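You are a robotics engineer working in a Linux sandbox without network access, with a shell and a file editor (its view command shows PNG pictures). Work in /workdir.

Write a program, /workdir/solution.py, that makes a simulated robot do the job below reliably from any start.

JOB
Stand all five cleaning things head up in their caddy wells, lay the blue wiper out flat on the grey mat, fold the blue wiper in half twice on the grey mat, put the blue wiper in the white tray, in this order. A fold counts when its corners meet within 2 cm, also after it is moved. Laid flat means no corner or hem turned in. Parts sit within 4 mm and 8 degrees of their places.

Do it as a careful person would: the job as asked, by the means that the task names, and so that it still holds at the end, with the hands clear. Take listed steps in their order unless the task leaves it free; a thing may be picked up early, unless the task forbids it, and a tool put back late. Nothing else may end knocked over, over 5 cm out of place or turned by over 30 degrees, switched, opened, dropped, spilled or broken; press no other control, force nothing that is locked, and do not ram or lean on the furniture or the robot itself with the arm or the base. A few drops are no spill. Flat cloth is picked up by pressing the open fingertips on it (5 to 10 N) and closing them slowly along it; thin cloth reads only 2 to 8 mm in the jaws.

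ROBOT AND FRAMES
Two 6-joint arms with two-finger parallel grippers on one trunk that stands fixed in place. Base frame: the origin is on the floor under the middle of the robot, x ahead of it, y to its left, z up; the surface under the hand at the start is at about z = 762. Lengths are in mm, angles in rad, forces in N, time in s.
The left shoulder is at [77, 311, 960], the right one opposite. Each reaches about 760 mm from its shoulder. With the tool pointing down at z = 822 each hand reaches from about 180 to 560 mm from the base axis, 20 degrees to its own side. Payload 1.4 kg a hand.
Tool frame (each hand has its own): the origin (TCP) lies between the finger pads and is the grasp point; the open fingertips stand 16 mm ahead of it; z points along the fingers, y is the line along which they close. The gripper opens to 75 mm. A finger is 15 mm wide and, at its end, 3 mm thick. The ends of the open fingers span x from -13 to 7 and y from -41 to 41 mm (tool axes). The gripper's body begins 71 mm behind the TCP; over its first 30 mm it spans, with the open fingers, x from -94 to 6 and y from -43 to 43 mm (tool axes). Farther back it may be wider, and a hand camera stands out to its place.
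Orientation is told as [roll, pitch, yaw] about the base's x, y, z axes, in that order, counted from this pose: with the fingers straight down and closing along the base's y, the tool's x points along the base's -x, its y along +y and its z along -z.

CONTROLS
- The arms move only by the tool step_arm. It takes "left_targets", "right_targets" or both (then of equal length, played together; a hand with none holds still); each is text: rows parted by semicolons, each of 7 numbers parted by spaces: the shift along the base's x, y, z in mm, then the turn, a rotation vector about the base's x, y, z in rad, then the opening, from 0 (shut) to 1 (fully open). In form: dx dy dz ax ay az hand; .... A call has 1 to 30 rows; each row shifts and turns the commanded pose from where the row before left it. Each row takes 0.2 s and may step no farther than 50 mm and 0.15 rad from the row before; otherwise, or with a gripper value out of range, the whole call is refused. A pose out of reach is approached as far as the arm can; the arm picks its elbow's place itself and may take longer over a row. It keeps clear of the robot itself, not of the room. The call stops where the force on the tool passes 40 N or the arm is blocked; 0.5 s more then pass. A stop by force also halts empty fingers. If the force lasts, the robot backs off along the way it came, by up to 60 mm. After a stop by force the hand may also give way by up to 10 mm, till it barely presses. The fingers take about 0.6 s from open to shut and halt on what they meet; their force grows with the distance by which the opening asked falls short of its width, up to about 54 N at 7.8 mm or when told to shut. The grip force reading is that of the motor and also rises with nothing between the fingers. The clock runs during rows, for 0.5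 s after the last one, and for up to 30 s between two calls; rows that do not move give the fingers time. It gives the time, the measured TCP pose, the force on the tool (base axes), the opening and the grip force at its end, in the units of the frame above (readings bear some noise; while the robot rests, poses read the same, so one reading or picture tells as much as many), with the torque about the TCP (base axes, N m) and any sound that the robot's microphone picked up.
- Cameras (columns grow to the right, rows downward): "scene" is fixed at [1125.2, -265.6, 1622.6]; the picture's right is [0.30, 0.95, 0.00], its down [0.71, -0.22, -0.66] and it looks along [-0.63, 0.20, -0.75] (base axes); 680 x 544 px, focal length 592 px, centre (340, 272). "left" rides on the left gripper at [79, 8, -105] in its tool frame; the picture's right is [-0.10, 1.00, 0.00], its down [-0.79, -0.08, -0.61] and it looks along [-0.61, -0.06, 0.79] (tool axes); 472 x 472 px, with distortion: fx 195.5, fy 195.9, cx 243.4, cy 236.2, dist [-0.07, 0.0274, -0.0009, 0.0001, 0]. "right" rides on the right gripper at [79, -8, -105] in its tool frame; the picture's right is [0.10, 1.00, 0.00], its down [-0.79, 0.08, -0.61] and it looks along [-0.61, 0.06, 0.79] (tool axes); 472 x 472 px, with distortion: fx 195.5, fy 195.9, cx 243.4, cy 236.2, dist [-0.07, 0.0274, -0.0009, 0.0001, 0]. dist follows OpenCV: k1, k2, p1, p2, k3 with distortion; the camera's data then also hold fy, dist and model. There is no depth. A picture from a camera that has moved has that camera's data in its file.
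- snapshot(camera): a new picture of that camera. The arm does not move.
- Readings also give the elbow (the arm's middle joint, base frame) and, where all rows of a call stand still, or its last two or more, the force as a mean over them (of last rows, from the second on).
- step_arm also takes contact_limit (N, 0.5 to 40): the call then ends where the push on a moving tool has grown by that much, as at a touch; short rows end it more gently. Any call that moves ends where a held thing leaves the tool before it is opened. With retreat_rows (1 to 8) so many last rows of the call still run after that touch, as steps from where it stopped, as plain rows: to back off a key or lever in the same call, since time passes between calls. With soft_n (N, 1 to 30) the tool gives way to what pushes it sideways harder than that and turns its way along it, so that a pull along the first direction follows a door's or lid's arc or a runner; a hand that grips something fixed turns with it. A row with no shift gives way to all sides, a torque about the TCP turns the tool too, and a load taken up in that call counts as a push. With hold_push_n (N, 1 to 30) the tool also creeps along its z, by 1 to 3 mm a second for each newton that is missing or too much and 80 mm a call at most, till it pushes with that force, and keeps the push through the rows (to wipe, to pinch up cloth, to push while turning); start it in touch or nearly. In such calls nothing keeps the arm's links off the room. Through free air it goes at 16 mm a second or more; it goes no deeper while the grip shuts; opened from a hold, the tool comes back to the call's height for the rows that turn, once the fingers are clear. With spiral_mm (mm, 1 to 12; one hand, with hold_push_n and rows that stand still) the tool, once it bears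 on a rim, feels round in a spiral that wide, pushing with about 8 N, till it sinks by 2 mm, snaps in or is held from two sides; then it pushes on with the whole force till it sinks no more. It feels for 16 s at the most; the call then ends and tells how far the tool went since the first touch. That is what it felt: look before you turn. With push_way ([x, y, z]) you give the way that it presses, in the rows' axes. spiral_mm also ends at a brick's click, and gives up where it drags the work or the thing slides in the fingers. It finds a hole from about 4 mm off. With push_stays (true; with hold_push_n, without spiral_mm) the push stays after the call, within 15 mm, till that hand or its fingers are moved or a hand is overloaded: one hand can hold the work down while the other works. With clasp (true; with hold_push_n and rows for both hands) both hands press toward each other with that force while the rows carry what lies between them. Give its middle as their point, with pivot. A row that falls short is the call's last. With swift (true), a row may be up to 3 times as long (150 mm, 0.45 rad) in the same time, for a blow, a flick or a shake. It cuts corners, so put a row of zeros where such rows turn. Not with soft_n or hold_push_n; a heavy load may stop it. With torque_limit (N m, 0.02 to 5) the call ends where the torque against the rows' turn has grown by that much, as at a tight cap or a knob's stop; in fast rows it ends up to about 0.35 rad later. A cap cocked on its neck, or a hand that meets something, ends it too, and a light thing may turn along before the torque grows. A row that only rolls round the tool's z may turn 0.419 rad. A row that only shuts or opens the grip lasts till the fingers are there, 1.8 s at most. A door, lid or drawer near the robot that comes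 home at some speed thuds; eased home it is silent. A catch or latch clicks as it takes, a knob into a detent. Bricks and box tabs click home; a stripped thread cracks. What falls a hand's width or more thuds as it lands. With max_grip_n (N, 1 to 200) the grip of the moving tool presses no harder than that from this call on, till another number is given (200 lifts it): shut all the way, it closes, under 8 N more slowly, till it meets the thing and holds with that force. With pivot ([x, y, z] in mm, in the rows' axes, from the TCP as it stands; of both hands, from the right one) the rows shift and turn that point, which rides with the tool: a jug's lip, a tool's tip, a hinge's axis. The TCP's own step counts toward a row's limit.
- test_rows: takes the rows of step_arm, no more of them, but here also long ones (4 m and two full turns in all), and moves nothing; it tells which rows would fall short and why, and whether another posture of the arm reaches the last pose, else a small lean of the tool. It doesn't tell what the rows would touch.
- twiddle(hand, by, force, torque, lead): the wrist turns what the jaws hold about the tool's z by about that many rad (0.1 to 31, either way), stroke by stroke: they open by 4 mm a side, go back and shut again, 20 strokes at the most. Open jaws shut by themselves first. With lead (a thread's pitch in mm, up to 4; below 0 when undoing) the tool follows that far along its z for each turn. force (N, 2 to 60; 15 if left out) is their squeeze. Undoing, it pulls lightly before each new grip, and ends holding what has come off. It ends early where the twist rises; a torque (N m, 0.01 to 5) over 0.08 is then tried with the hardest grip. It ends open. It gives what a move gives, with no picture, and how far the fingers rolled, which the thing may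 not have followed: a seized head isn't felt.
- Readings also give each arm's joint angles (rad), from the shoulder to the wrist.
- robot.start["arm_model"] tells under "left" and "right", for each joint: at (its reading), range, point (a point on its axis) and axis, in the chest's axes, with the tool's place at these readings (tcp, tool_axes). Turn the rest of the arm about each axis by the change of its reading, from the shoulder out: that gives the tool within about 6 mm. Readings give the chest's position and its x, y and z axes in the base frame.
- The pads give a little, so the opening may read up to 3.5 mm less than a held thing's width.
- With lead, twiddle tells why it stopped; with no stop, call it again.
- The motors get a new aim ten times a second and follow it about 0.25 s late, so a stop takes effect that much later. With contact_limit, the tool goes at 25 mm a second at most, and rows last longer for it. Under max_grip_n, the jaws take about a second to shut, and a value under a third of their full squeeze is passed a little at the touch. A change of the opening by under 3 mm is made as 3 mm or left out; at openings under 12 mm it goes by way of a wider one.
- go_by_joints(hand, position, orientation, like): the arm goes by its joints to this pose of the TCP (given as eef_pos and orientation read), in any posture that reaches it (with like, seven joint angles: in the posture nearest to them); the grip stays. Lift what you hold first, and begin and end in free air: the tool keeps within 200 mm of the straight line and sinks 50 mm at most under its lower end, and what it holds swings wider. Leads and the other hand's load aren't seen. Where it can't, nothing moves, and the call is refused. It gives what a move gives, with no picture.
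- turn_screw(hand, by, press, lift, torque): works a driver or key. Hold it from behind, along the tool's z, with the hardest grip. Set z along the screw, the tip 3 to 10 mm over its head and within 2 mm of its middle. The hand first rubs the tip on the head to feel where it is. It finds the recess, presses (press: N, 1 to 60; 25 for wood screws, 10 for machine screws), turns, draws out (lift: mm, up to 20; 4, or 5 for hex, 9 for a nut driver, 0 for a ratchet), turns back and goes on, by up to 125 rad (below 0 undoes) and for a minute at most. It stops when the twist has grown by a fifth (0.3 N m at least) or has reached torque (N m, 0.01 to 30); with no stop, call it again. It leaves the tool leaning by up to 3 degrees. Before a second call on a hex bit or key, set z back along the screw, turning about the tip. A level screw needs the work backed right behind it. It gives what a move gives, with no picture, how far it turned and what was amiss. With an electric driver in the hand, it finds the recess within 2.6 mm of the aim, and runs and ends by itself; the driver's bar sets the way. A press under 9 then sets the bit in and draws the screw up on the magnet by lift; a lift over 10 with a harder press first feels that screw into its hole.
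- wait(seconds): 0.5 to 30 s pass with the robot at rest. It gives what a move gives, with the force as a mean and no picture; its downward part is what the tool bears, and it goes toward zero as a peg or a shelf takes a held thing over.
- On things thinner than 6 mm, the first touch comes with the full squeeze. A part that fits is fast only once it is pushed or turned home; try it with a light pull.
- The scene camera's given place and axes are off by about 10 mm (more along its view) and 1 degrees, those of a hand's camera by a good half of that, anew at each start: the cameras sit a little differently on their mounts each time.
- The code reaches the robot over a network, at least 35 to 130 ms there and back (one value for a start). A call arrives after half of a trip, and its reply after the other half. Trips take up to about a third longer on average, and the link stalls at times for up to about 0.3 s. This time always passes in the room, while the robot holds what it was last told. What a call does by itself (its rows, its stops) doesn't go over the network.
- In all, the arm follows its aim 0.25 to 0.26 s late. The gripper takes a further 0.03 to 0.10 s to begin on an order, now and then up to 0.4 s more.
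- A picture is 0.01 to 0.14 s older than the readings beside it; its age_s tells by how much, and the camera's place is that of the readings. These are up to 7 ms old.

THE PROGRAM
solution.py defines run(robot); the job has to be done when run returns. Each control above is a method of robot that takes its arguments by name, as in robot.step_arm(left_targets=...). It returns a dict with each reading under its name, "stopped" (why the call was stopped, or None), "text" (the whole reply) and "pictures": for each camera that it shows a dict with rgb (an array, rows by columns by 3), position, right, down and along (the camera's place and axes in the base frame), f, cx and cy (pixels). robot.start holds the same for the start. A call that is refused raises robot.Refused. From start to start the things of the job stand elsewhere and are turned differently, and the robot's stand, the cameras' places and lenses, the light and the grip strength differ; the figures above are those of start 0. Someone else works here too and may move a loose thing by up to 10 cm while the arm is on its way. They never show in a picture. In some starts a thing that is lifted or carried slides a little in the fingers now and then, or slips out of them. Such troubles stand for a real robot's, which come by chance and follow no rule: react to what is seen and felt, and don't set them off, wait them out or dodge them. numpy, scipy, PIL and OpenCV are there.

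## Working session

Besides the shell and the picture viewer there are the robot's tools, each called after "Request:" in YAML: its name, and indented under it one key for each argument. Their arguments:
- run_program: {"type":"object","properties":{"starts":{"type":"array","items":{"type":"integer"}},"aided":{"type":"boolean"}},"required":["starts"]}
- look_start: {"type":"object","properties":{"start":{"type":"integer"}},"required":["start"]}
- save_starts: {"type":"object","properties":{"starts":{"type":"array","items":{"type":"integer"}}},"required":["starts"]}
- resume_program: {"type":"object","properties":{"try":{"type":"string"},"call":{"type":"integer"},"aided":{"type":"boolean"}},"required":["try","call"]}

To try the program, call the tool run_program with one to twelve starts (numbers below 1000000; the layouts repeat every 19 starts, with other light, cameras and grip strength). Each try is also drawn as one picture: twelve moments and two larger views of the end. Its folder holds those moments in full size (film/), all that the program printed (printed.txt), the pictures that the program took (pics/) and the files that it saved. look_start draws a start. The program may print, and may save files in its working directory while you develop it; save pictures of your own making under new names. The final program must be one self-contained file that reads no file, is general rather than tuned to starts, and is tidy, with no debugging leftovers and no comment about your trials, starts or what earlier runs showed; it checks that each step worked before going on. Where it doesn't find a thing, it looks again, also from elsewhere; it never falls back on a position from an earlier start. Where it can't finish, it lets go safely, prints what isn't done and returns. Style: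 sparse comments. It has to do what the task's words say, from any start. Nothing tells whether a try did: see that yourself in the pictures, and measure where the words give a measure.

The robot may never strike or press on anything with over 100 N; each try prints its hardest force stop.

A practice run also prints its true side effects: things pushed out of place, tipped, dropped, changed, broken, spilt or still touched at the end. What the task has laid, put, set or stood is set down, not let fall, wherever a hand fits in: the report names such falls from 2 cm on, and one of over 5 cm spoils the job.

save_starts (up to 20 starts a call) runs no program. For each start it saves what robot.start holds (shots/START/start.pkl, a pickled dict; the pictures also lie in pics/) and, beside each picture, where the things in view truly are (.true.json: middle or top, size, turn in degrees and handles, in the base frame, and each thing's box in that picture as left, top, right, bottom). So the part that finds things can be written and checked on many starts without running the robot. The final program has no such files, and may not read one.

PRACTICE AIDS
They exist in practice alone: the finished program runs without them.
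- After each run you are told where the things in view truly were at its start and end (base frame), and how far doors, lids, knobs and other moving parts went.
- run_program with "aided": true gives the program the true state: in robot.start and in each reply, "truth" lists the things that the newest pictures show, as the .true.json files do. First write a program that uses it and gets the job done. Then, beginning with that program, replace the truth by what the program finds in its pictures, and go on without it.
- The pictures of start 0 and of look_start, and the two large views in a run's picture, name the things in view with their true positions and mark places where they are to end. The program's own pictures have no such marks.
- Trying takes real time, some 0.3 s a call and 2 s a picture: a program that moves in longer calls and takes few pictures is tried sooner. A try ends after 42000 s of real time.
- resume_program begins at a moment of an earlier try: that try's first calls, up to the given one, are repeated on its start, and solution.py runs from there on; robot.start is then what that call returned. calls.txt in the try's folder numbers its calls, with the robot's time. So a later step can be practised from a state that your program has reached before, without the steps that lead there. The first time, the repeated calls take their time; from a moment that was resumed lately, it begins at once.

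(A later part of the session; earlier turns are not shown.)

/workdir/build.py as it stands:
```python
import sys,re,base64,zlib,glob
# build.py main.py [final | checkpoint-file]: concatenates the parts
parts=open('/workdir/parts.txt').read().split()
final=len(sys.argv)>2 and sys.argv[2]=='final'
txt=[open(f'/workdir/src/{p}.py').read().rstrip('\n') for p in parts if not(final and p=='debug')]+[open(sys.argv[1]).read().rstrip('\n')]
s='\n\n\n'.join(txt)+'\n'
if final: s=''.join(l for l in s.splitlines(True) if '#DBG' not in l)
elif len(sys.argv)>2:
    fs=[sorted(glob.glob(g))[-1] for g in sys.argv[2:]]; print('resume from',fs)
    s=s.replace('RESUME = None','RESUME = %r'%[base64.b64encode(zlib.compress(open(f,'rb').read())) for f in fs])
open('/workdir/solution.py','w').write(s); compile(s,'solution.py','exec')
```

```bash
cd /workdir && ls && wc -l src/*.py && cat exp_a.py && cat b.sh && cat exp_lib.py
```

```text
an1.py
an2.py
an3.py
an4.py
an5.py
b.sh
build.py
cal.pkl
close.pkl
dev.py
exp_a.py
exp_lib.py
fake.py
lg.sh
mont.py
old
parts.txt
pics
runs
sh.py
shots
show.py
solution.py
src
start0
sv.py
v
  143 src/arm.py
  115 src/cam.py
  304 src/cloth.py
   75 src/debug.py
   78 src/geom.py
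   86 src/kin.py
   32 src/lab.py
   37 src/models.py
  254 src/rig.py
  167 src/shape.py
   95 src/sheet.py
   51 src/space.py
 1437 total
def main(rig):
    STATE['go on']=True; STATE['steps']=1
    w=Wiper(rig); w.spread(STATE['more'].get('trailed'), STATE['more'].get('lays',0)); checkpoint(rig,'flat')
#!/bin/bash
# b.sh "a.py b.py" [checkpoint glob]
cat /workdir/exp_lib.py $1 > /tmp/main.py; python3 /workdir/build.py /tmp/main.py "${@:2}"
def true_solids(rig):
    for t in rig.robot.start['truth']:
        n={'cleaning caddy':'caddy','white tray':'tray','cleaning gel bottle':'gel bottle'}.get(t['name'],t['name'])
        sh={**SHAPES,'caddy':CADDY,'tray':TRAY}.get(n)
        if sh:
            R=rot(np.radians(t['yaw'])*Z)
            if t['tilt']>45: R=R@rot(np.pi/2*X)
            rig.solids[n]=Body(sh,pose(fixed(rig,np.array(t['centre']))-R[:,2]*t['size'][2]/2,R))
def setup(robot):
    if RESUME:
        rig,STATE['more']=restore(robot)
        if not rig.solids: true_solids(rig)
        return rig
    rig=Rig(Spy(robot)); rig.find_mat(); true_solids(rig); STATE['more']={}
    rig.park(rig.left)
    for arm in (rig.right,rig.left):
        rig.calibrate(arm); e=arm.error
        log(arm.side,len(arm.sightings),len(arm.tips),np.degrees(e[:6]),e[6:9],np.degrees(e[9:12]),e[12:15],np.degrees(e[15:18]))
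        rig.park(arm)
    checkpoint(rig,'cal')
    return rig
def run(robot):
    import traceback
    rig=setup(robot)
    try: main(rig)
    except Exception: log(traceback.format_exc()[-700:]); print('EXCEPTION')
    dump(rig)
```

```bash
cd /workdir && cat src/cloth.py
```

```text
SIDE = 294.0
# The fingertips close along `out`; with a share of 1 only the finger on that side travels.
Pinch = namedtuple("Pinch", "point out width share force tilt", defaults=(0.0, 8.5, 0.0))


def upright(yaw):
    return tool_pose((0, 0, 0), yaw)


def yaw_of(T):
    return bearing(level(T[:3, 1])) - np.pi / 2


class Wiper:
    """Spreads, folds and puts away the blue wiper."""

    def __init__(self, rig):
        self.rig, self.left, self.right = rig, rig.left, rig.right
        self.mat = rig.mat.pose[:3, 3]
        self.sheet, self.holds = None, {}
        self.random, self.doubt = np.random.default_rng(0), 0

    def survey(self, z=MAT_TOP):
        self.rig.park(*(arm for arm in self.rig.arms.values() if arm not in self.holds))
        STATE["tag"] = "survey"  #DBG
        self.sheet = Sheet(self.rig.look("scene"), [body for name, body in self.rig.solids.items() if name != "tray"], z)
        report(self)  #DBG
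        return self.sheet

    def stances(self, arm, pinch, facing):
        """Ways for this hand to make the pinch, best first: cost and the poses above, at and after it."""
        found = []
        yaws = bearing(pinch.out) + vec(-1, 1) * np.pi / 2
        for yaw in yaws if facing is None else yaws[np.cos(yaws - facing) > 0]:
            for lean in (0, 0.1, -0.1, 0.2, -0.2, 0.3, -0.3, 0.4, -0.4, 0.5, 0.6, 0.7):
                T = at_tip(pinch.point, rot(pinch.tilt * np.cross(Z, pinch.out)) @ tool_pose((0, 0, 0), yaw, lean, yaw)[:3, :3])
                poses = np.array([shifted(T, 65 * Z), T, shifted(T, -pinch.out * pinch.share * pinch.width / 2)])
                if arm.reaches(poses, 0.08).all() and arm.reaches(arm.pushing(T, -pinch.force * Z), 0) and room(arm.balls(poses, pinch.width), self.rig.solids.values()).min() > 8:
                    found.append((abs(lean) + 0.1 * abs(arm.joints_for(T)[5]), poses))
        return sorted(found, key=lambda stance: stance[0])

    def choose(self, pinches, yaws=None):
        options = [[(cost, arm, poses) for cost, poses in self.stances(arm, pinch, (yaws or {}).get(arm))] for arm, pinch in pinches.items()]
        holding = [arm.balls([arm.aim]) for arm in self.holds if arm not in pinches]
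        for choice in sorted(itertools.product(*options), key=lambda choice: sum(option[0] for option in choice)):
            balls = [arm.balls(poses, 45) for _, arm, poses in choice] + holding
            if len(balls) == 1 or apart(*balls).min() > 22:
                return {arm: poses for _, arm, poses in choice}
        return None

    def approach(self, aim, arms, yaws):
        """Brings the hands over the places that aim(sheet) names, and corrects these by a look from there."""
        rig, wanted = self.rig, lambda: {arm: pinch for arm, pinch in aim(self.sheet).items() if arm in arms}
        pinches = wanted()
        poses = self.choose(pinches, yaws)
        for _ in range(3):
            if not poses:
                raise Trouble("the hands can't get at the blue wiper")
            for arm, pinch in pinches.items():
                rig.travel(arm, poses[arm][0], pinch.width / 75)
            STATE["tag"] = "hover"  #DBG
            for arm, pinch in pinches.items():
                self.sheet.refine(rig.look(arm.side), pinch.point)
            planned, pinches = pinches, wanted()
            log("refined", [pinches[arm].point - planned[arm].point for arm in pinches])  #DBG
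            poses = self.choose(pinches, {arm: yaw_of(poses[arm][1]) for arm in poses})
            if poses and all(norm(pinches[arm].point - planned[arm].point) < 25 for arm in pinches):
                return pinches, poses
        raise Trouble("the blue wiper isn't where it was seen")

    def take(self, aim, yaws=None):
        arms = list(aim(self.sheet))
        for harder in range(3):
            pinches, poses = self.approach(aim, arms, yaws)
            self.pinch({arm: pinch._replace(force=pinch.force + harder) for arm, pinch in pinches.items()}, poses)
            arms = [arm for arm in arms if arm.gap < 0.5]
            if not arms:
                return
            for arm in arms:
                del self.holds[arm]
        raise Trouble("the fingers don't get hold of the blue wiper")

    def pinch(self, pinches, poses):
        rig = self.rig
        above = {arm: shifted(poses[arm][1], 12 * Z) for arm in poses}
        rig.move(above, 20)
        rig.settle(above, 2.0, 2)
        lags = {arm: level(tip_of(arm.aim) - tip_of(above[arm])) for arm in poses}
        pushes = {arm: [shifted(arm.pushing(T, -pinch.force * Z), lags[arm]) for T in [poses[arm][1], *between(*poses[arm][1:], 7)]]
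                  for arm, pinch in pinches.items()}
        self.holds.update({arm: (pinches[arm], poses[arm][2]) for arm in poses})
        rig.move({arm: [shifted(poses[arm][1], lags[arm]), pushes[arm][0]] for arm in poses}, 8)
        STATE["tag"] = "pressed"; [(rig.look(arm.side), log("pressed", arm.side, arm.tip - pinches[arm].point, arm.force)) for arm in poses]  #DBG
        for rows in (7, 2, 2):
            closing = {arm: np.linspace(arm.opening, 0, rows + 1)[1:] for arm in poses}
            if rig.play({arm: path[-rows:] for arm, path in pushes.items()}, closing):
                break
        rig.grip({arm: 0.0 for arm in poses})
        rig.move({arm: shifted(poses[arm][2], 25 * Z) for arm in poses}, 12)
        STATE["tag"] = "lifted"; [(rig.look(arm.side), log("lifted", arm.side, "GAP", arm.gap)) for arm in poses]  #DBG

    def check_holds(self):
        if any(arm.gap < 0.5 for arm in self.holds):
            raise Trouble("the fingers don't hold the blue wiper")

    def route(self, goals, speed=20, square=False, starts=None):
        return {arm: leaned(arm, path, square) for arm, path in self.rig.plan(goals, speed, starts).items()}

    def carry(self, goals, speed=20, square=False):
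        paths = self.route(goals, speed, square)
        if not self.rig.allows(paths, -4):
            raise Trouble("there is no room to carry the blue wiper")
        if not self.rig.play(paths):
            raise Trouble("the arms were stopped with the blue wiper")
        self.check_holds()

    def first_allowed(self, options, square=False, margin=10):
        """The first of these lists of poses that the arms can follow."""
        for goals in options:
            if self.rig.allows(self.route(goals, 45, square, {arm: poses[0] for arm, poses in goals.items()}), margin):
                return goals
        raise Trouble("there is no room to lay the blue wiper down")

    def unpinch(self, *arms):
        """Opens the fingers along the surface, which draws the pleat between them flat again."""
        rig, paths, openings = self.rig, {}, {}
        for arm in arms or self.holds:
            pinch, taken = self.holds[arm]
            out = unit(level(arm.aim[:3, :3] @ taken[:3, :3].T @ pinch.out))
            down = shifted(arm.aim, (pinch.point[2] - tip_of(arm.aim)[2]) * Z)
            paths[arm] = [arm.pushing(shifted(down, out * pinch.share * pinch.width * k / 16), -4 * Z) for k in (0, 0, *range(9))]
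            openings[arm] = np.r_[0, 0, np.linspace(0, pinch.width / 75, 9)]
        rig.play(paths, openings)
        STATE["tag"] = "opened"; [rig.look(arm.side) for arm in paths]  #DBG
        self.withdraw(*paths)

    def withdraw(self, *arms):
        self.rig.play(self.route({arm: shifted(arm.aim, 60 * Z) for arm in arms}, 15))
        for arm in arms:
            del self.holds[arm]

    def let_go(self):
        """Leaves the wiper to one hand, which lays it down over the mat."""
        rig, arms = self.rig, sorted(self.holds, key=lambda arm: (arm.gap > 0.5, -arm.sign))
        for arm in arms:
            if arm is arms[-1] and arm.gap > 0.5 and arm.tip[2] > MAT_TOP + 40:
                spots = (vec(0, -30, max(arm.tip[2] - MAT_TOP, 200)), vec(-20, 60, 60), vec(-30, 130, 12))
                rig.play(self.route({arm: [at_tip(self.place() + spot * vec(1, arm.sign, 1), upright(0)) for spot in spots]}, 25))
            rig.grip({arm: 0.5}, 3)
            rig.play(self.route({arm: shifted(arm.aim, vec(0, 30 * arm.sign, 50))}, 15))
            del self.holds[arm]
            rig.park(arm)

    def tighten(self, square, slack=14):
        """Moves the hands apart until the cloth between them is taut; gives their distance."""
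        for _ in range(14):
            way = unit(level(self.left.tip - self.right.tip))
            self.carry({arm: shifted(arm.aim, way * arm.sign * 8) for arm in self.holds}, square=square)
            span = norm(self.left.tip - self.right.tip)
            if norm(tip_of(self.left.aim) - tip_of(self.right.aim)) - span > slack:
                break
        log("span %.0f" % span, self.left.force, self.right.force)  #DBG
        return span

    @staticmethod
    def at_corner(corner, depth=42):
        return Pinch(corner.point + depth * corner.inward, np.cross(Z, corner.inward), 50)

    def trail_out(self):
        """Lifts the wiper by a corner with the right hand and trails it to the right; the corner opposite lies bare at the left."""
        arm = self.right
        tips = sorted(self.sheet.corners, key=lambda corner: 25 * corner.angle - corner.point[1] + self.random.normal(0, self.doubt))
        for tip in tips:
            yaws = {arm: bearing(-tip.inward)}
            if self.choose({arm: self.at_corner(tip)}, yaws):
                break
        judge(self, "drag", tip.point)  #DBG
        self.take(lambda sheet: {arm: self.at_corner(sheet.corner_near(tip.point))}, yaws)
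        first = min(self.mat[1] + 110, 120)
        variant = int(self.rig.robot.start["pictures"]["scene"]["position"][0] * 10) % 2; log("NOTE variant", variant)  #DBG
        steps = ((-160, 400, 0.6), (10, 415, 0.2), (-70, 375, -0.2), (-340, 50, -1.2), (-380, 20, -1.2), (-440, 12, -1.2))
        if variant: steps = ((-160, 400, 1.0), (10, 415, 1.0), (-70, 375, 1.0), (-340, 50, 1.0), (-380, 20, 1.0), (-440, 12, 1.0))
        trail = self.first_allowed({arm: [arm.aim, shifted(arm.aim, 120 * Z)]
                                    + [at_tip(vec(self.mat[0] - back, first - less + y, MAT_TOP + z), upright(yaw)) for y, z, yaw in steps]}
                                   for less in (0, 30, 60) for back in (80, 110, 140))
        self.carry({arm: trail[arm][:4]}, 25); STATE["tag"] = "trail"; self.rig.look("scene")
        self.carry({arm: trail[arm][4:]}, 25)

    def lay(self, way, yaws, square, aside=(0, 0)):
        """Hangs the wiper taut between the hands and draws it down on the mat, going ahead (1) or back (-1)."""
        def poses(spots, span):
            splays = [np.interp(spot[2] - MAT_TOP, (40, 250), (0, 0.25)) for spot in spots]
            return {arm: [at_tip(spot + arm.sign * span / 2 * Y, rot(-arm.sign * splay * X) @ upright(yaws[arm])[:3, :3])
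                          for spot, splay in zip(spots, splays)] for arm in yaws}

        span, middle = norm(self.left.tip - self.right.tip), vec(400, self.mat[1] - 15, MAT_TOP)
        rises = (poses([middle + vec(dx, 0, z), middle + 320 * Z], span) for z in (200, 120) for dx in (0, 50, -50))
        rise = self.first_allowed(({arm: [arm.aim, shifted(arm.aim, 50 * Z), *path] for arm, path in rise.items()} for rise in rises), square, 0)
        self.carry(rise, 25, square)
        span = self.tighten(square)
        STATE["tag"] = "hang"; self.rig.look("scene")  #DBG
        shifts = ((0, 0), (15, 0), (-15, 0), (0, -15), (30, 0), (-30, 0), (-15, -25), (15, -25), (0, -50))
        steps = lambda drag: ((SIDE + drag, SIDE + 12), (drag + 20, 40), (drag - 20, 20), (0, 6))
        lays = self.first_allowed((poses([self.place(dx, dy) + vec(*aside, 0) + vec(way * (SIDE / 2 - 10 - back), 0, z) for back, z in steps(drag)], span)
                                   for drag in (80, 55) for dx, dy in shifts), square, 5)
        self.carry(lays, 20, square)
        STATE["tag"] = "down"; self.rig.look("scene")  #DBG

    @staticmethod
    def along_edge(sheet, corner, run, way):
        """A pinch on the edge this far from a corner, going counter-clockwise (1) or clockwise (-1)."""
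        ahead = sheet.ring[(corner.index + way * int(max(run, 80) / sheet.CELL)) % len(sheet.ring)]
        along = unit(ahead - corner.point)
        inward = way * np.cross(Z, along)
        return Pinch(sheet.edge_point(corner.point + run * along, -inward) + 11 * inward, -along, 45, run < 60)

    def lay_doubled(self):
        """Hangs the wiper from a line beside its diagonal, which lays it doubled with one whole hem bare."""
        left, right = self.left, self.right
        self.trail_out()
        tip = max(self.survey().corners, key=lambda corner: corner.point[1] - 15 * corner.angle)
        judge(self, "tip", tip.point)  #DBG
        self.take(lambda sheet: {left: self.along_edge(sheet, sheet.corner_near(tip.point), 70, 1)})
        turn = np.pi / 2 - bearing(left.tip - right.tip)
        self.lay(-1, {right: np.clip(yaw_of(right.aim), -1.1, 1.1), left: np.clip(wrap(yaw_of(left.aim) + turn), -1.9, 1.1)}, False,
                 (np.clip(430 - self.mat[0], -30, 0), np.clip(-0.5 * self.mat[1], -20, 20) - 20))
        self.unpinch()

    def place(self, dx=0, dy=0):
        """Where on the mat the wiper is to lie: within easy reach, and away from the caddy."""
        caddy = self.rig.solids["caddy"]
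        crowded = caddy.gap(self.mat + np.outer(np.linspace(-150, 150, 7), X) + vec(0, SIDE / 2, 10)).min() < 110
        return self.mat + vec(np.clip(430 - self.mat[0], -15, 15) + dx, (-18 if crowded else np.clip(-self.mat[1], -12, 12)) + dy, 0)

    def pair(self, first, second):
        """Pinches at two points that close along the line between them."""
        right, left = sorted((first, second), key=lambda point: point[1])
        share = np.clip((norm(left - right) - 165) / 45, 0, 1)
        return {self.right: Pinch(right, unit(right - left), 45, share), self.left: Pinch(left, unit(left - right), 45, share)}

    def at_hem(self, sheet, first, second):
        """Pinches on the edge between two corners, which follow each other counter-clockwise."""
        first, second = (sheet.corner_near(point).point for point in (first, second))
        along = unit(second - first)
        edges = [sheet.edge_point(point, np.cross(along, Z)) for point in (first + 31 * along, second - 31 * along)]
        return self.pair(*(edge + 11 * np.cross(Z, along) for edge in edges))

    def can_pinch(self, pinches):
        return self.choose(pinches, dict.fromkeys(pinches, 0.0)) is not None

    def hems(self, trailed, doubled):
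        """Pairs of corners that may be the ends of a hem, the likeliest first. What trailed farthest is a true corner."""
        sheet, found = self.sheet, []
        for a, b in itertools.permutations(sheet.corners, 2):
            along, edge = b.point - a.point, sheet.stretch(a.index, b.index)
            bulge = np.cross(edge - a.point, unit(along))[:, 2]
            if 200 < norm(along) < SIDE + 30 and len(edge) * sheet.CELL < 1.4 * norm(along) and abs(unit(along)[1]) > 0.4:
                lags = (sheet.ring @ trailed).max() - np.array([a.point, b.point]) @ trailed
                cost = (abs(norm(along) - SIDE) / 50 + bulge.max() / 15 - bulge.min() / 40 + lags.min() / 30 + lags.max() / 200
                        + sum(max(0, corner.angle - 1.7) for corner in (a, b)) * 2 + doubled * (along[0] > 0))
                found.append((cost, a.point, b.point))
        return sorted(found, key=lambda hem: hem[0])

    def on_mat(self, margin=0):
        return (np.abs(apply(inv(self.rig.mat.pose), self.sheet.ring)[:, :2]) < MAT_HALF - margin).all()

    def lies_flat(self):
        size, shape = self.sheet.misfit(SIDE, SIDE)
        return size < 10 and shape < 12 and self.on_mat()

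    def lay_square(self, trailed, doubled):
        """Lays the wiper by the hem that trailed; gives the side that trails now."""
        log("hems", [(round(float(h[0]), 1), h[1][:2], h[2][:2]) for h in self.hems(trailed, doubled)[:3]])  #DBG
        for _, first, second in self.hems(trailed, doubled):
            if self.can_pinch(self.at_hem(self.sheet, first, second)):
                judge(self, "hem", first, second)  #DBG
                yaws = {self.right: 0.0, self.left: 0.0}
                self.take(lambda sheet: self.at_hem(sheet, first, second), yaws)
                way = np.sign(second[1] - first[1])
                self.lay(way, yaws, True)
                self.unpinch()
                return -way * X
        return None

    def spread(self, trailed=None, lays=0):
        for _ in range(STATE.get("steps", 6)):
            self.survey()
            if self.lies_flat() and not STATE.get("go on"):
                return
            checkpoint(self.rig, "spread", trailed=trailed, lays=lays)  #DBG
            try:
                if trailed is None or lays > 3:
                    self.lay_doubled()
                    trailed, lays = X, 0
                else:
                    trailed, lays = self.lay_square(trailed, not lays), lays + 1
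            except Trouble as trouble:
                log("TROUBLE", trouble, why())  #DBG
                trailed = None if self.holds else trailed
                self.let_go()
            self.doubt = 60
        self.survey()
        checkpoint(self.rig, "spread", trailed=trailed, lays=lays)  #DBG
        raise Trouble("the blue wiper could not be laid flat")
```

```bash
cd /workdir && cat src/geom.py src/arm.py src/space.py src/models.py
```

```text
import itertools
from collections import namedtuple

import cv2
import numpy as np
from scipy import ndimage, optimize
from scipy.spatial.transform import Rotation

X, Y, Z = np.eye(3)
TOOL_DOWN = np.diag([-1.0, 1.0, -1.0])
SIDES = ("left", "right")


def vec(*values):
    return np.array(values, float)


def norm(v):
    return float(np.linalg.norm(v))


def unit(v):
    v = np.asarray(v, float)
    return v / np.maximum(np.linalg.norm(v, axis=-1, keepdims=True), 1e-9)


def rot(rotvec):
    return cv2.Rodrigues(np.asarray(rotvec, float))[0]


def rotvec(R):
    return Rotation.from_matrix(R[:3, :3]).as_rotvec()


def wrap(angle, period=2 * np.pi):
    return (angle + period / 2) % period - period / 2


def heading(angle):
    return vec(np.cos(angle), np.sin(angle), 0)


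def bearing(v):
    return float(np.arctan2(v[1], v[0]))


def pose(p=(0, 0, 0), R=None):
    T = np.eye(4)
    T[:3, 3] = p
    if R is not None:
        T[:3, :3] = R
    return T


def inv(T):
    return pose(-T[:3, :3].T @ T[:3, 3], T[:3, :3].T)


def apply(T, points):
    return np.asarray(points, float) @ T[:3, :3].T + T[:3, 3]


def shifted(T, shift):
    return pose(T[:3, 3] + shift, T[:3, :3])


def nudged(T, twist):
    """T shifted by twist[:3] and turned about its own origin by twist[3:]."""
    return pose(T[:3, 3] + twist[:3], rot(twist[3:]) @ T[:3, :3])


def twist_between(A, B):
    return np.r_[B[:3, 3] - A[:3, 3], rotvec(B[:3, :3] @ A[:3, :3].T)]


def tool_pose(p, yaw=0.0, lean=0.0, way=0.0):
    """Fingers down, turned by yaw, then leaned so that they point toward the heading `way`."""
    return pose(p, rot(lean * np.cross(heading(way), Z)) @ rot(yaw * Z) @ TOOL_DOWN)
FINGERTIP, TIP = vec(5.1, 39.1, 16.0), vec(2, 0, 15)
# A finger is a triangular plate. Along the tool's z: its far edge and its half thickness.
FINGER = [(13.5, -9, 2), (8, -13, 2.5), (1, -19, 3.2), (-7, -26, 4.2), (-16, -35, 5.6), (-27, -48, 7.7),
          (-40, -66, 10.2), (-58, -94, 13.5)]


def hand_balls(gap):
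    """Balls (x, y, z, radius) that fill the hand, in the tool frame."""
    balls = [(x, way * (gap / 2 + r), z, r) for z, edge, r in FINGER for way in (-1, 1)
             for x in np.linspace(edge + r, 7 - r, 5)]
    balls += [(x, y, -87, 18) for x in (-82, -57, -32, -8) for y in (-28, 0, 28)]
    balls += [(-44, 0, z, 31) for z in (-110, -140, -170, -200)]
    return np.array(balls + [(5, 0, -123, 7), (25, 0, -123, 7), (45, 0, -123, 7), (81, 0, -121, 23)], float)


def finger_corners(gap, way):
    """Corners of a solid a little larger than one finger, in the tool frame."""
    sections = [(17.5, -6, 2)] + FINGER
    return np.array([(x, way * (gap / 2 + y), z) for z, edge, r in sections for x in (edge - 1, 9) for y in (-2, 2 * r + 2)])


class Arm:
    """One arm, with a model of how its true pose departs from the readings, learned from its camera."""

    # Joint offsets, base shift and turn, camera shift and turn, sag, play.
    USUAL = np.r_[np.zeros(10), np.radians(-0.6), np.zeros(7), np.radians([0.05, 0.08, 0.4, 0.21, 0.17])]
    DOUBT = np.r_[np.radians([0.5, 0.5, 0.8, 4, 3, 4]), 18, 10, 4, np.radians([0.25, 0.6, 1.2]),
                  4, 4, 9, np.radians([0.45] * 3), np.radians([0.03, 0.06, 0.2, 0.15, 0.12])]
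    STIFFNESS = vec(80, 80, 80, 10, 10, 10)

    def __init__(self, start, side):
        self.side, self.sign = side, 1 if side == "left" else -1
        self.chain = Chain(start, side)
        self.error, self.doubt = self.USUAL.copy(), np.diag(self.DOUBT ** 2)
        self.sightings, self.tips = [], []
        self.opening = 1.0
        self.take(start)
        self.command = self.reading
        self.mount = inv(self.reading) @ View(start["pictures"][side]).told
        self.calibrate()

    def take(self, reply):
        get = lambda key: np.array(reply[f"{self.side}_{key}"], float)
        self.reading = pose(get("eef_pos"), Rotation.from_euler("xyz", get("orientation")).as_matrix() @ TOOL_DOWN)
        self.joints = self.chain.inverse(self.reading)
        self.force, self.gap, self.squeeze = get("contact_force"), float(get("finger_gap")), float(get("finger_force"))

    def slack(self, q, error):
        loads = self.chain.loads(q)
        slack = error[:6] + loads * np.r_[0, error[18:21], 0, 0]
        return slack + np.tanh(loads * 10) * np.r_[0, 0, 0, error[21:23], 0]

    def footing(self, error):
        return nudged(pose(self.chain.base), error[6:12]) @ pose(-self.chain.base)

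    def tool_at(self, q, error=None):
        error = self.error if error is None else error
        return self.footing(error) @ self.chain.forward(q + self.slack(q, error))

    def true_mount(self, error=None):
        return self.mount @ nudged(np.eye(4), (self.error if error is None else error)[12:18])

    def joints_for(self, T):
        q = self.chain.inverse(inv(self.footing(self.error)) @ T)
        return q - self.slack(q - self.slack(q, self.error), self.error)

    def pushing(self, T, force):
        """The aim at which the soft joints make the tool, held up at T, push with this force."""
        q = self.joints_for(T)
        tool, points, axes = self.chain.frames(q)
        torques = (np.cross(apply(tool, TIP) - points, force) * axes).sum(1) / 1000
        return self.tool_at(q + torques / self.STIFFNESS)

    def reaches(self, T, margin=0.04):
        return self.chain.margin(self.joints_for(np.asarray(T))) > margin

    def balls(self, T, gap=None):
        """Centres and radii of balls that fill the hand and the arm at tool poses T."""
        hand = hand_balls(self.gap if gap is None else gap)
        T = np.asarray(T)
        points = self.chain.frames(self.joints_for(T))[1]
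        links = [points[..., j, :] * (1 - f) + points[..., j + 1, :] * f for j in (1, 2) for f in (0.2, 0.4, 0.6, 0.8, 1)]
        links = np.stack(links + [points[..., 4, :], points[..., 0, :]], -2) + self.error[6:9]
        centres = hand[:, :3] @ np.swapaxes(T[..., :3, :3], -1, -2) + T[..., None, :3, 3]
        return np.concatenate([centres, links], -2), np.r_[hand[:, 3], [44] * 10, 60, 50]

    @property
    def pose(self):
        return self.tool_at(self.joints)

    @property
    def aim(self):
        return self.tool_at(self.chain.inverse(self.command))

    @property
    def tip(self):
        return apply(self.pose, TIP)

    def camera_spread(self, q):
        camera = lambda error: self.tool_at(q, error) @ self.true_mount(error)
        now = camera(self.error)
        J = np.array([twist_between(now, camera(self.error + step)) for step in np.diag(self.DOUBT) * 0.01]).T
        J /= self.DOUBT * 0.01
        return J @ self.doubt @ J.T + spread_of(0.7, 0.15)

    def add_sighting(self, view, q):
        noise = spread_of(0.4, 0.1)
        values, vectors = np.linalg.eigh(view.info @ np.linalg.inv(np.eye(6) + noise @ view.info))
        self.sightings.append((q, view.pose, (vectors * np.sqrt(np.maximum(values, 0))).T))

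    def add_fingertips(self, view):
        """Measures the points of the open fingers where they stand against the mat."""
        for way in (-1, 1):
            point = FINGERTIP * vec(1, way, 1)
            u, v = np.round(view.pixels(apply(inv(self.true_mount()), point))).astype(int)
            patch = view.image[v - 24:v + 25, u - 22:u + 23].mean(2)
            dark = cv2.resize(patch, None, fx=4, fy=4, interpolation=cv2.INTER_CUBIC) < 0.68 * np.median(patch[:8])
            rows = np.flatnonzero(dark.any(1))
            if len(rows) and 8 < rows[0] < 170 and np.median(view.map("mat")[v - 24:v + 4, u - 22:u + 23]) > 0.7:
                columns = np.nonzero(dark[rows[0]:rows[0] + 8])[1]
                if np.ptp(columns) < 32:
                    apex = (vec(columns.mean(), rows[0] - 0.5) + 0.5) / 4 - 0.5 + (u - 22, v - 24)
                    self.tips.append((point, apex, view.pixels))

    def calibrate(self):
        # In the middle of its field the grasp point is read nearly right, however the hand is tilted.
        middle = tool_pose((400, 280 * self.sign, 850))
        blank = (self.chain.inverse(middle), np.eye(4), np.zeros((6, 6)))
        q, seen, roots = (np.array(column) for column in zip(blank, *self.sightings))

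        def misses(scaled):
            error = self.USUAL + scaled * self.DOUBT
            mount, tools = self.true_mount(error), self.tool_at(q, error)
            cameras = tools @ mount
            turn = Rotation.from_matrix(cameras[:, :3, :3] @ seen[:, :3, :3].transpose(0, 2, 1)).as_rotvec()
            twist = np.c_[cameras[:, :3, 3] - seen[:, :3, 3], turn]
            tips = [(pixels(apply(inv(mount), point)) - apex) / 0.6 for point, apex, pixels in self.tips]
            return np.r_[(roots @ twist[..., None]).ravel(), np.ravel(tips), (tools[0] - middle)[:3, 3] / 6, scaled]

        first = (self.error - self.USUAL) / self.DOUBT
        fit = optimize.least_squares(misses, first, loss="soft_l1", f_scale=2.5, max_nfev=15)
        self.error = self.USUAL + fit.x * self.DOUBT
        self.doubt = np.linalg.inv(fit.jac.T @ fit.jac + 0.1 * np.eye(len(first))) * np.outer(self.DOUBT, self.DOUBT)
def apart(first, second):
    """Least distance between two arms' balls, for each of their poses."""
    (a, ra), (b, rb) = ((centres[..., radii > 3.5, :], radii[radii > 3.5]) for centres, radii in (first, second))
    squares = (a ** 2).sum(-1)[..., None] + (b ** 2).sum(-1)[..., None, :] - 2 * a @ np.swapaxes(b, -1, -2)
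    return (np.sqrt(np.maximum(squares, 0)) - ra[:, None] - rb).min((-1, -2))


def room(balls, solids):
    """Least distance of the balls from the robot's trunk and these bodies, for each pose."""
    centres, radii = balls
    gaps = [(BEAM.gap(centres[..., :-12, :]) - radii[:-12]).min(-1) - 8, BEAM.gap(centres[..., -13, :]) - 48]
    for solid in solids:
        near = np.linalg.norm(centres - solid.pose[:3, 3], axis=-1) < radii + solid.shape.length + solid.shape.radius + 40
        gap = np.full(near.shape, 200.0)
        gap[near] = solid.gap(centres[near])
        gaps.append((gap - radii).min(-1))
    return np.min(gaps, 0)


def level(v):
    return np.asarray(v) * vec(1, 1, 0)


def tip_of(T):
    return T[..., :3, :3] @ TIP + T[..., :3, 3]


def at_tip(tip, R):
    """Tool poses of orientation R that have the fingertips at this point."""
    place = tip - R[..., :3, :3] @ TIP
    T = np.zeros(place.shape[:-1] + (4, 4))
    T[..., :3, :3], T[..., :3, 3], T[..., 3, 3] = R[..., :3, :3], place, 1
    return T


def leaned(arm, path, square=False):
    """The poses, leaned outward no more than the arm's reach asks; if square, only about the line of the fingertips."""
    path = np.reshape(path, (-1, 4, 4))
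    tips = tip_of(path)
    axes = -path[:, :3, 1] if square else np.cross(unit(level(tips - arm.chain.base)), Z)

    def by(leans):
        turned = Rotation.from_rotvec((axes * leans[..., None]).reshape(-1, 3)).as_matrix()
        return at_tip(tips, turned.reshape(leans.shape + (3, 3)) @ path[:, :3, :3])

    leans = np.arange(0, 1.5, 0.05)
    margins = arm.chain.margin(arm.joints_for(by(np.tile(leans[:, None], len(path)))))
    least = leans[(np.minimum(margins, 0.1) - leans[:, None] * 1e-3).argmax(0)]
    if len(path) > 2:
        least[:-1] = ndimage.uniform_filter1d(ndimage.maximum_filter1d(least, 3), 3)[:-1]
    return by(least)
TABLE, MAT_TOP = 760.0, 761.2
MAT_HALF = vec(195.3, 200.3)
CADDY_HALF, CADDY_TOP = (106.0, 29.0), 34.2
# Each well's place along the caddy and its half size.
WELLS = {"alcohol dispenser": (-76.0, 22.5), "swab tube": (-24.0, 15.5), "flux pen": (14.0, 7.9),
         "board brush": (48.0, (10.7, 6.7)), "gel bottle": (86.0, 11.7)}
SHAPES = {
    "alcohol dispenser": Shape([(0, 34.7, 22.2, 22.2, "white"), (34.7, 60.3, 22, 22, "green"),
                                (60.3, 64, 22.2, 22.2, "white"), (64, 72, 22.2, 15, "white"),
                                (72, 86, 14, 14, None), (86, 92, 15, 18, None)]),
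    "swab tube": Shape([(0, 35, 15, 15, "frosted"), (35, 67.8, 15.2, 15.2, "orange"), (67.8, 71, 15, 15, None),
                        (71, 85, 15.5, 15.5, "orange")]),
    "flux pen": Shape([(0.5, 88.3, 7.5, 7.5, "yellow"), (88.3, 119, 7.5, 6.7, "black")]),
    "board brush": Shape([(0, 98, (10, 5), (10, 5), "black"), (98, 109.5, (10, 5), (10, 5), None),
                          (109.5, 128, (9.3, 5), (9.3, 5), "bristle")]),
    "gel bottle": Shape([(0, 32.7, 11, 11, "blue"), (32.7, 54.9, 11.3, 11.3, "white"), (54.9, 62.7, 11, 8.3, "blue"),
                         (62.7, 73.2, 6.7, 6.7, "white"), (73.2, 88, 3, 2, None)]),
}


def mat_shape():
    shape = Shape([(-2, 0, MAT_HALF, MAT_HALF, None)], step=9, beside="table")
    shape.add_rim(shape.ring(MAT_HALF, 0), "mat")
    return shape


def caddy_shape():
    shape = Shape([(0, CADDY_TOP, CADDY_HALF, CADDY_HALF, None)], step=4)
    shape.add_rim(shape.ring(CADDY_HALF, CADDY_TOP), "slate")
    for place, half in WELLS.values():
        shape.add_rim(Shape([(0, 1, half, half, None)]).ring(half, CADDY_TOP) + place * X, "slate", hole=True)
    return shape


MAT, CADDY = mat_shape(), caddy_shape()
TRAY = Shape([(0, 25, (109, 109), (110, 110), "tray")], step=8)
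BEAM = Body(Shape([(0, 62, (160, 434), (160, 434), None)]), pose((0, 0, 794)))
```

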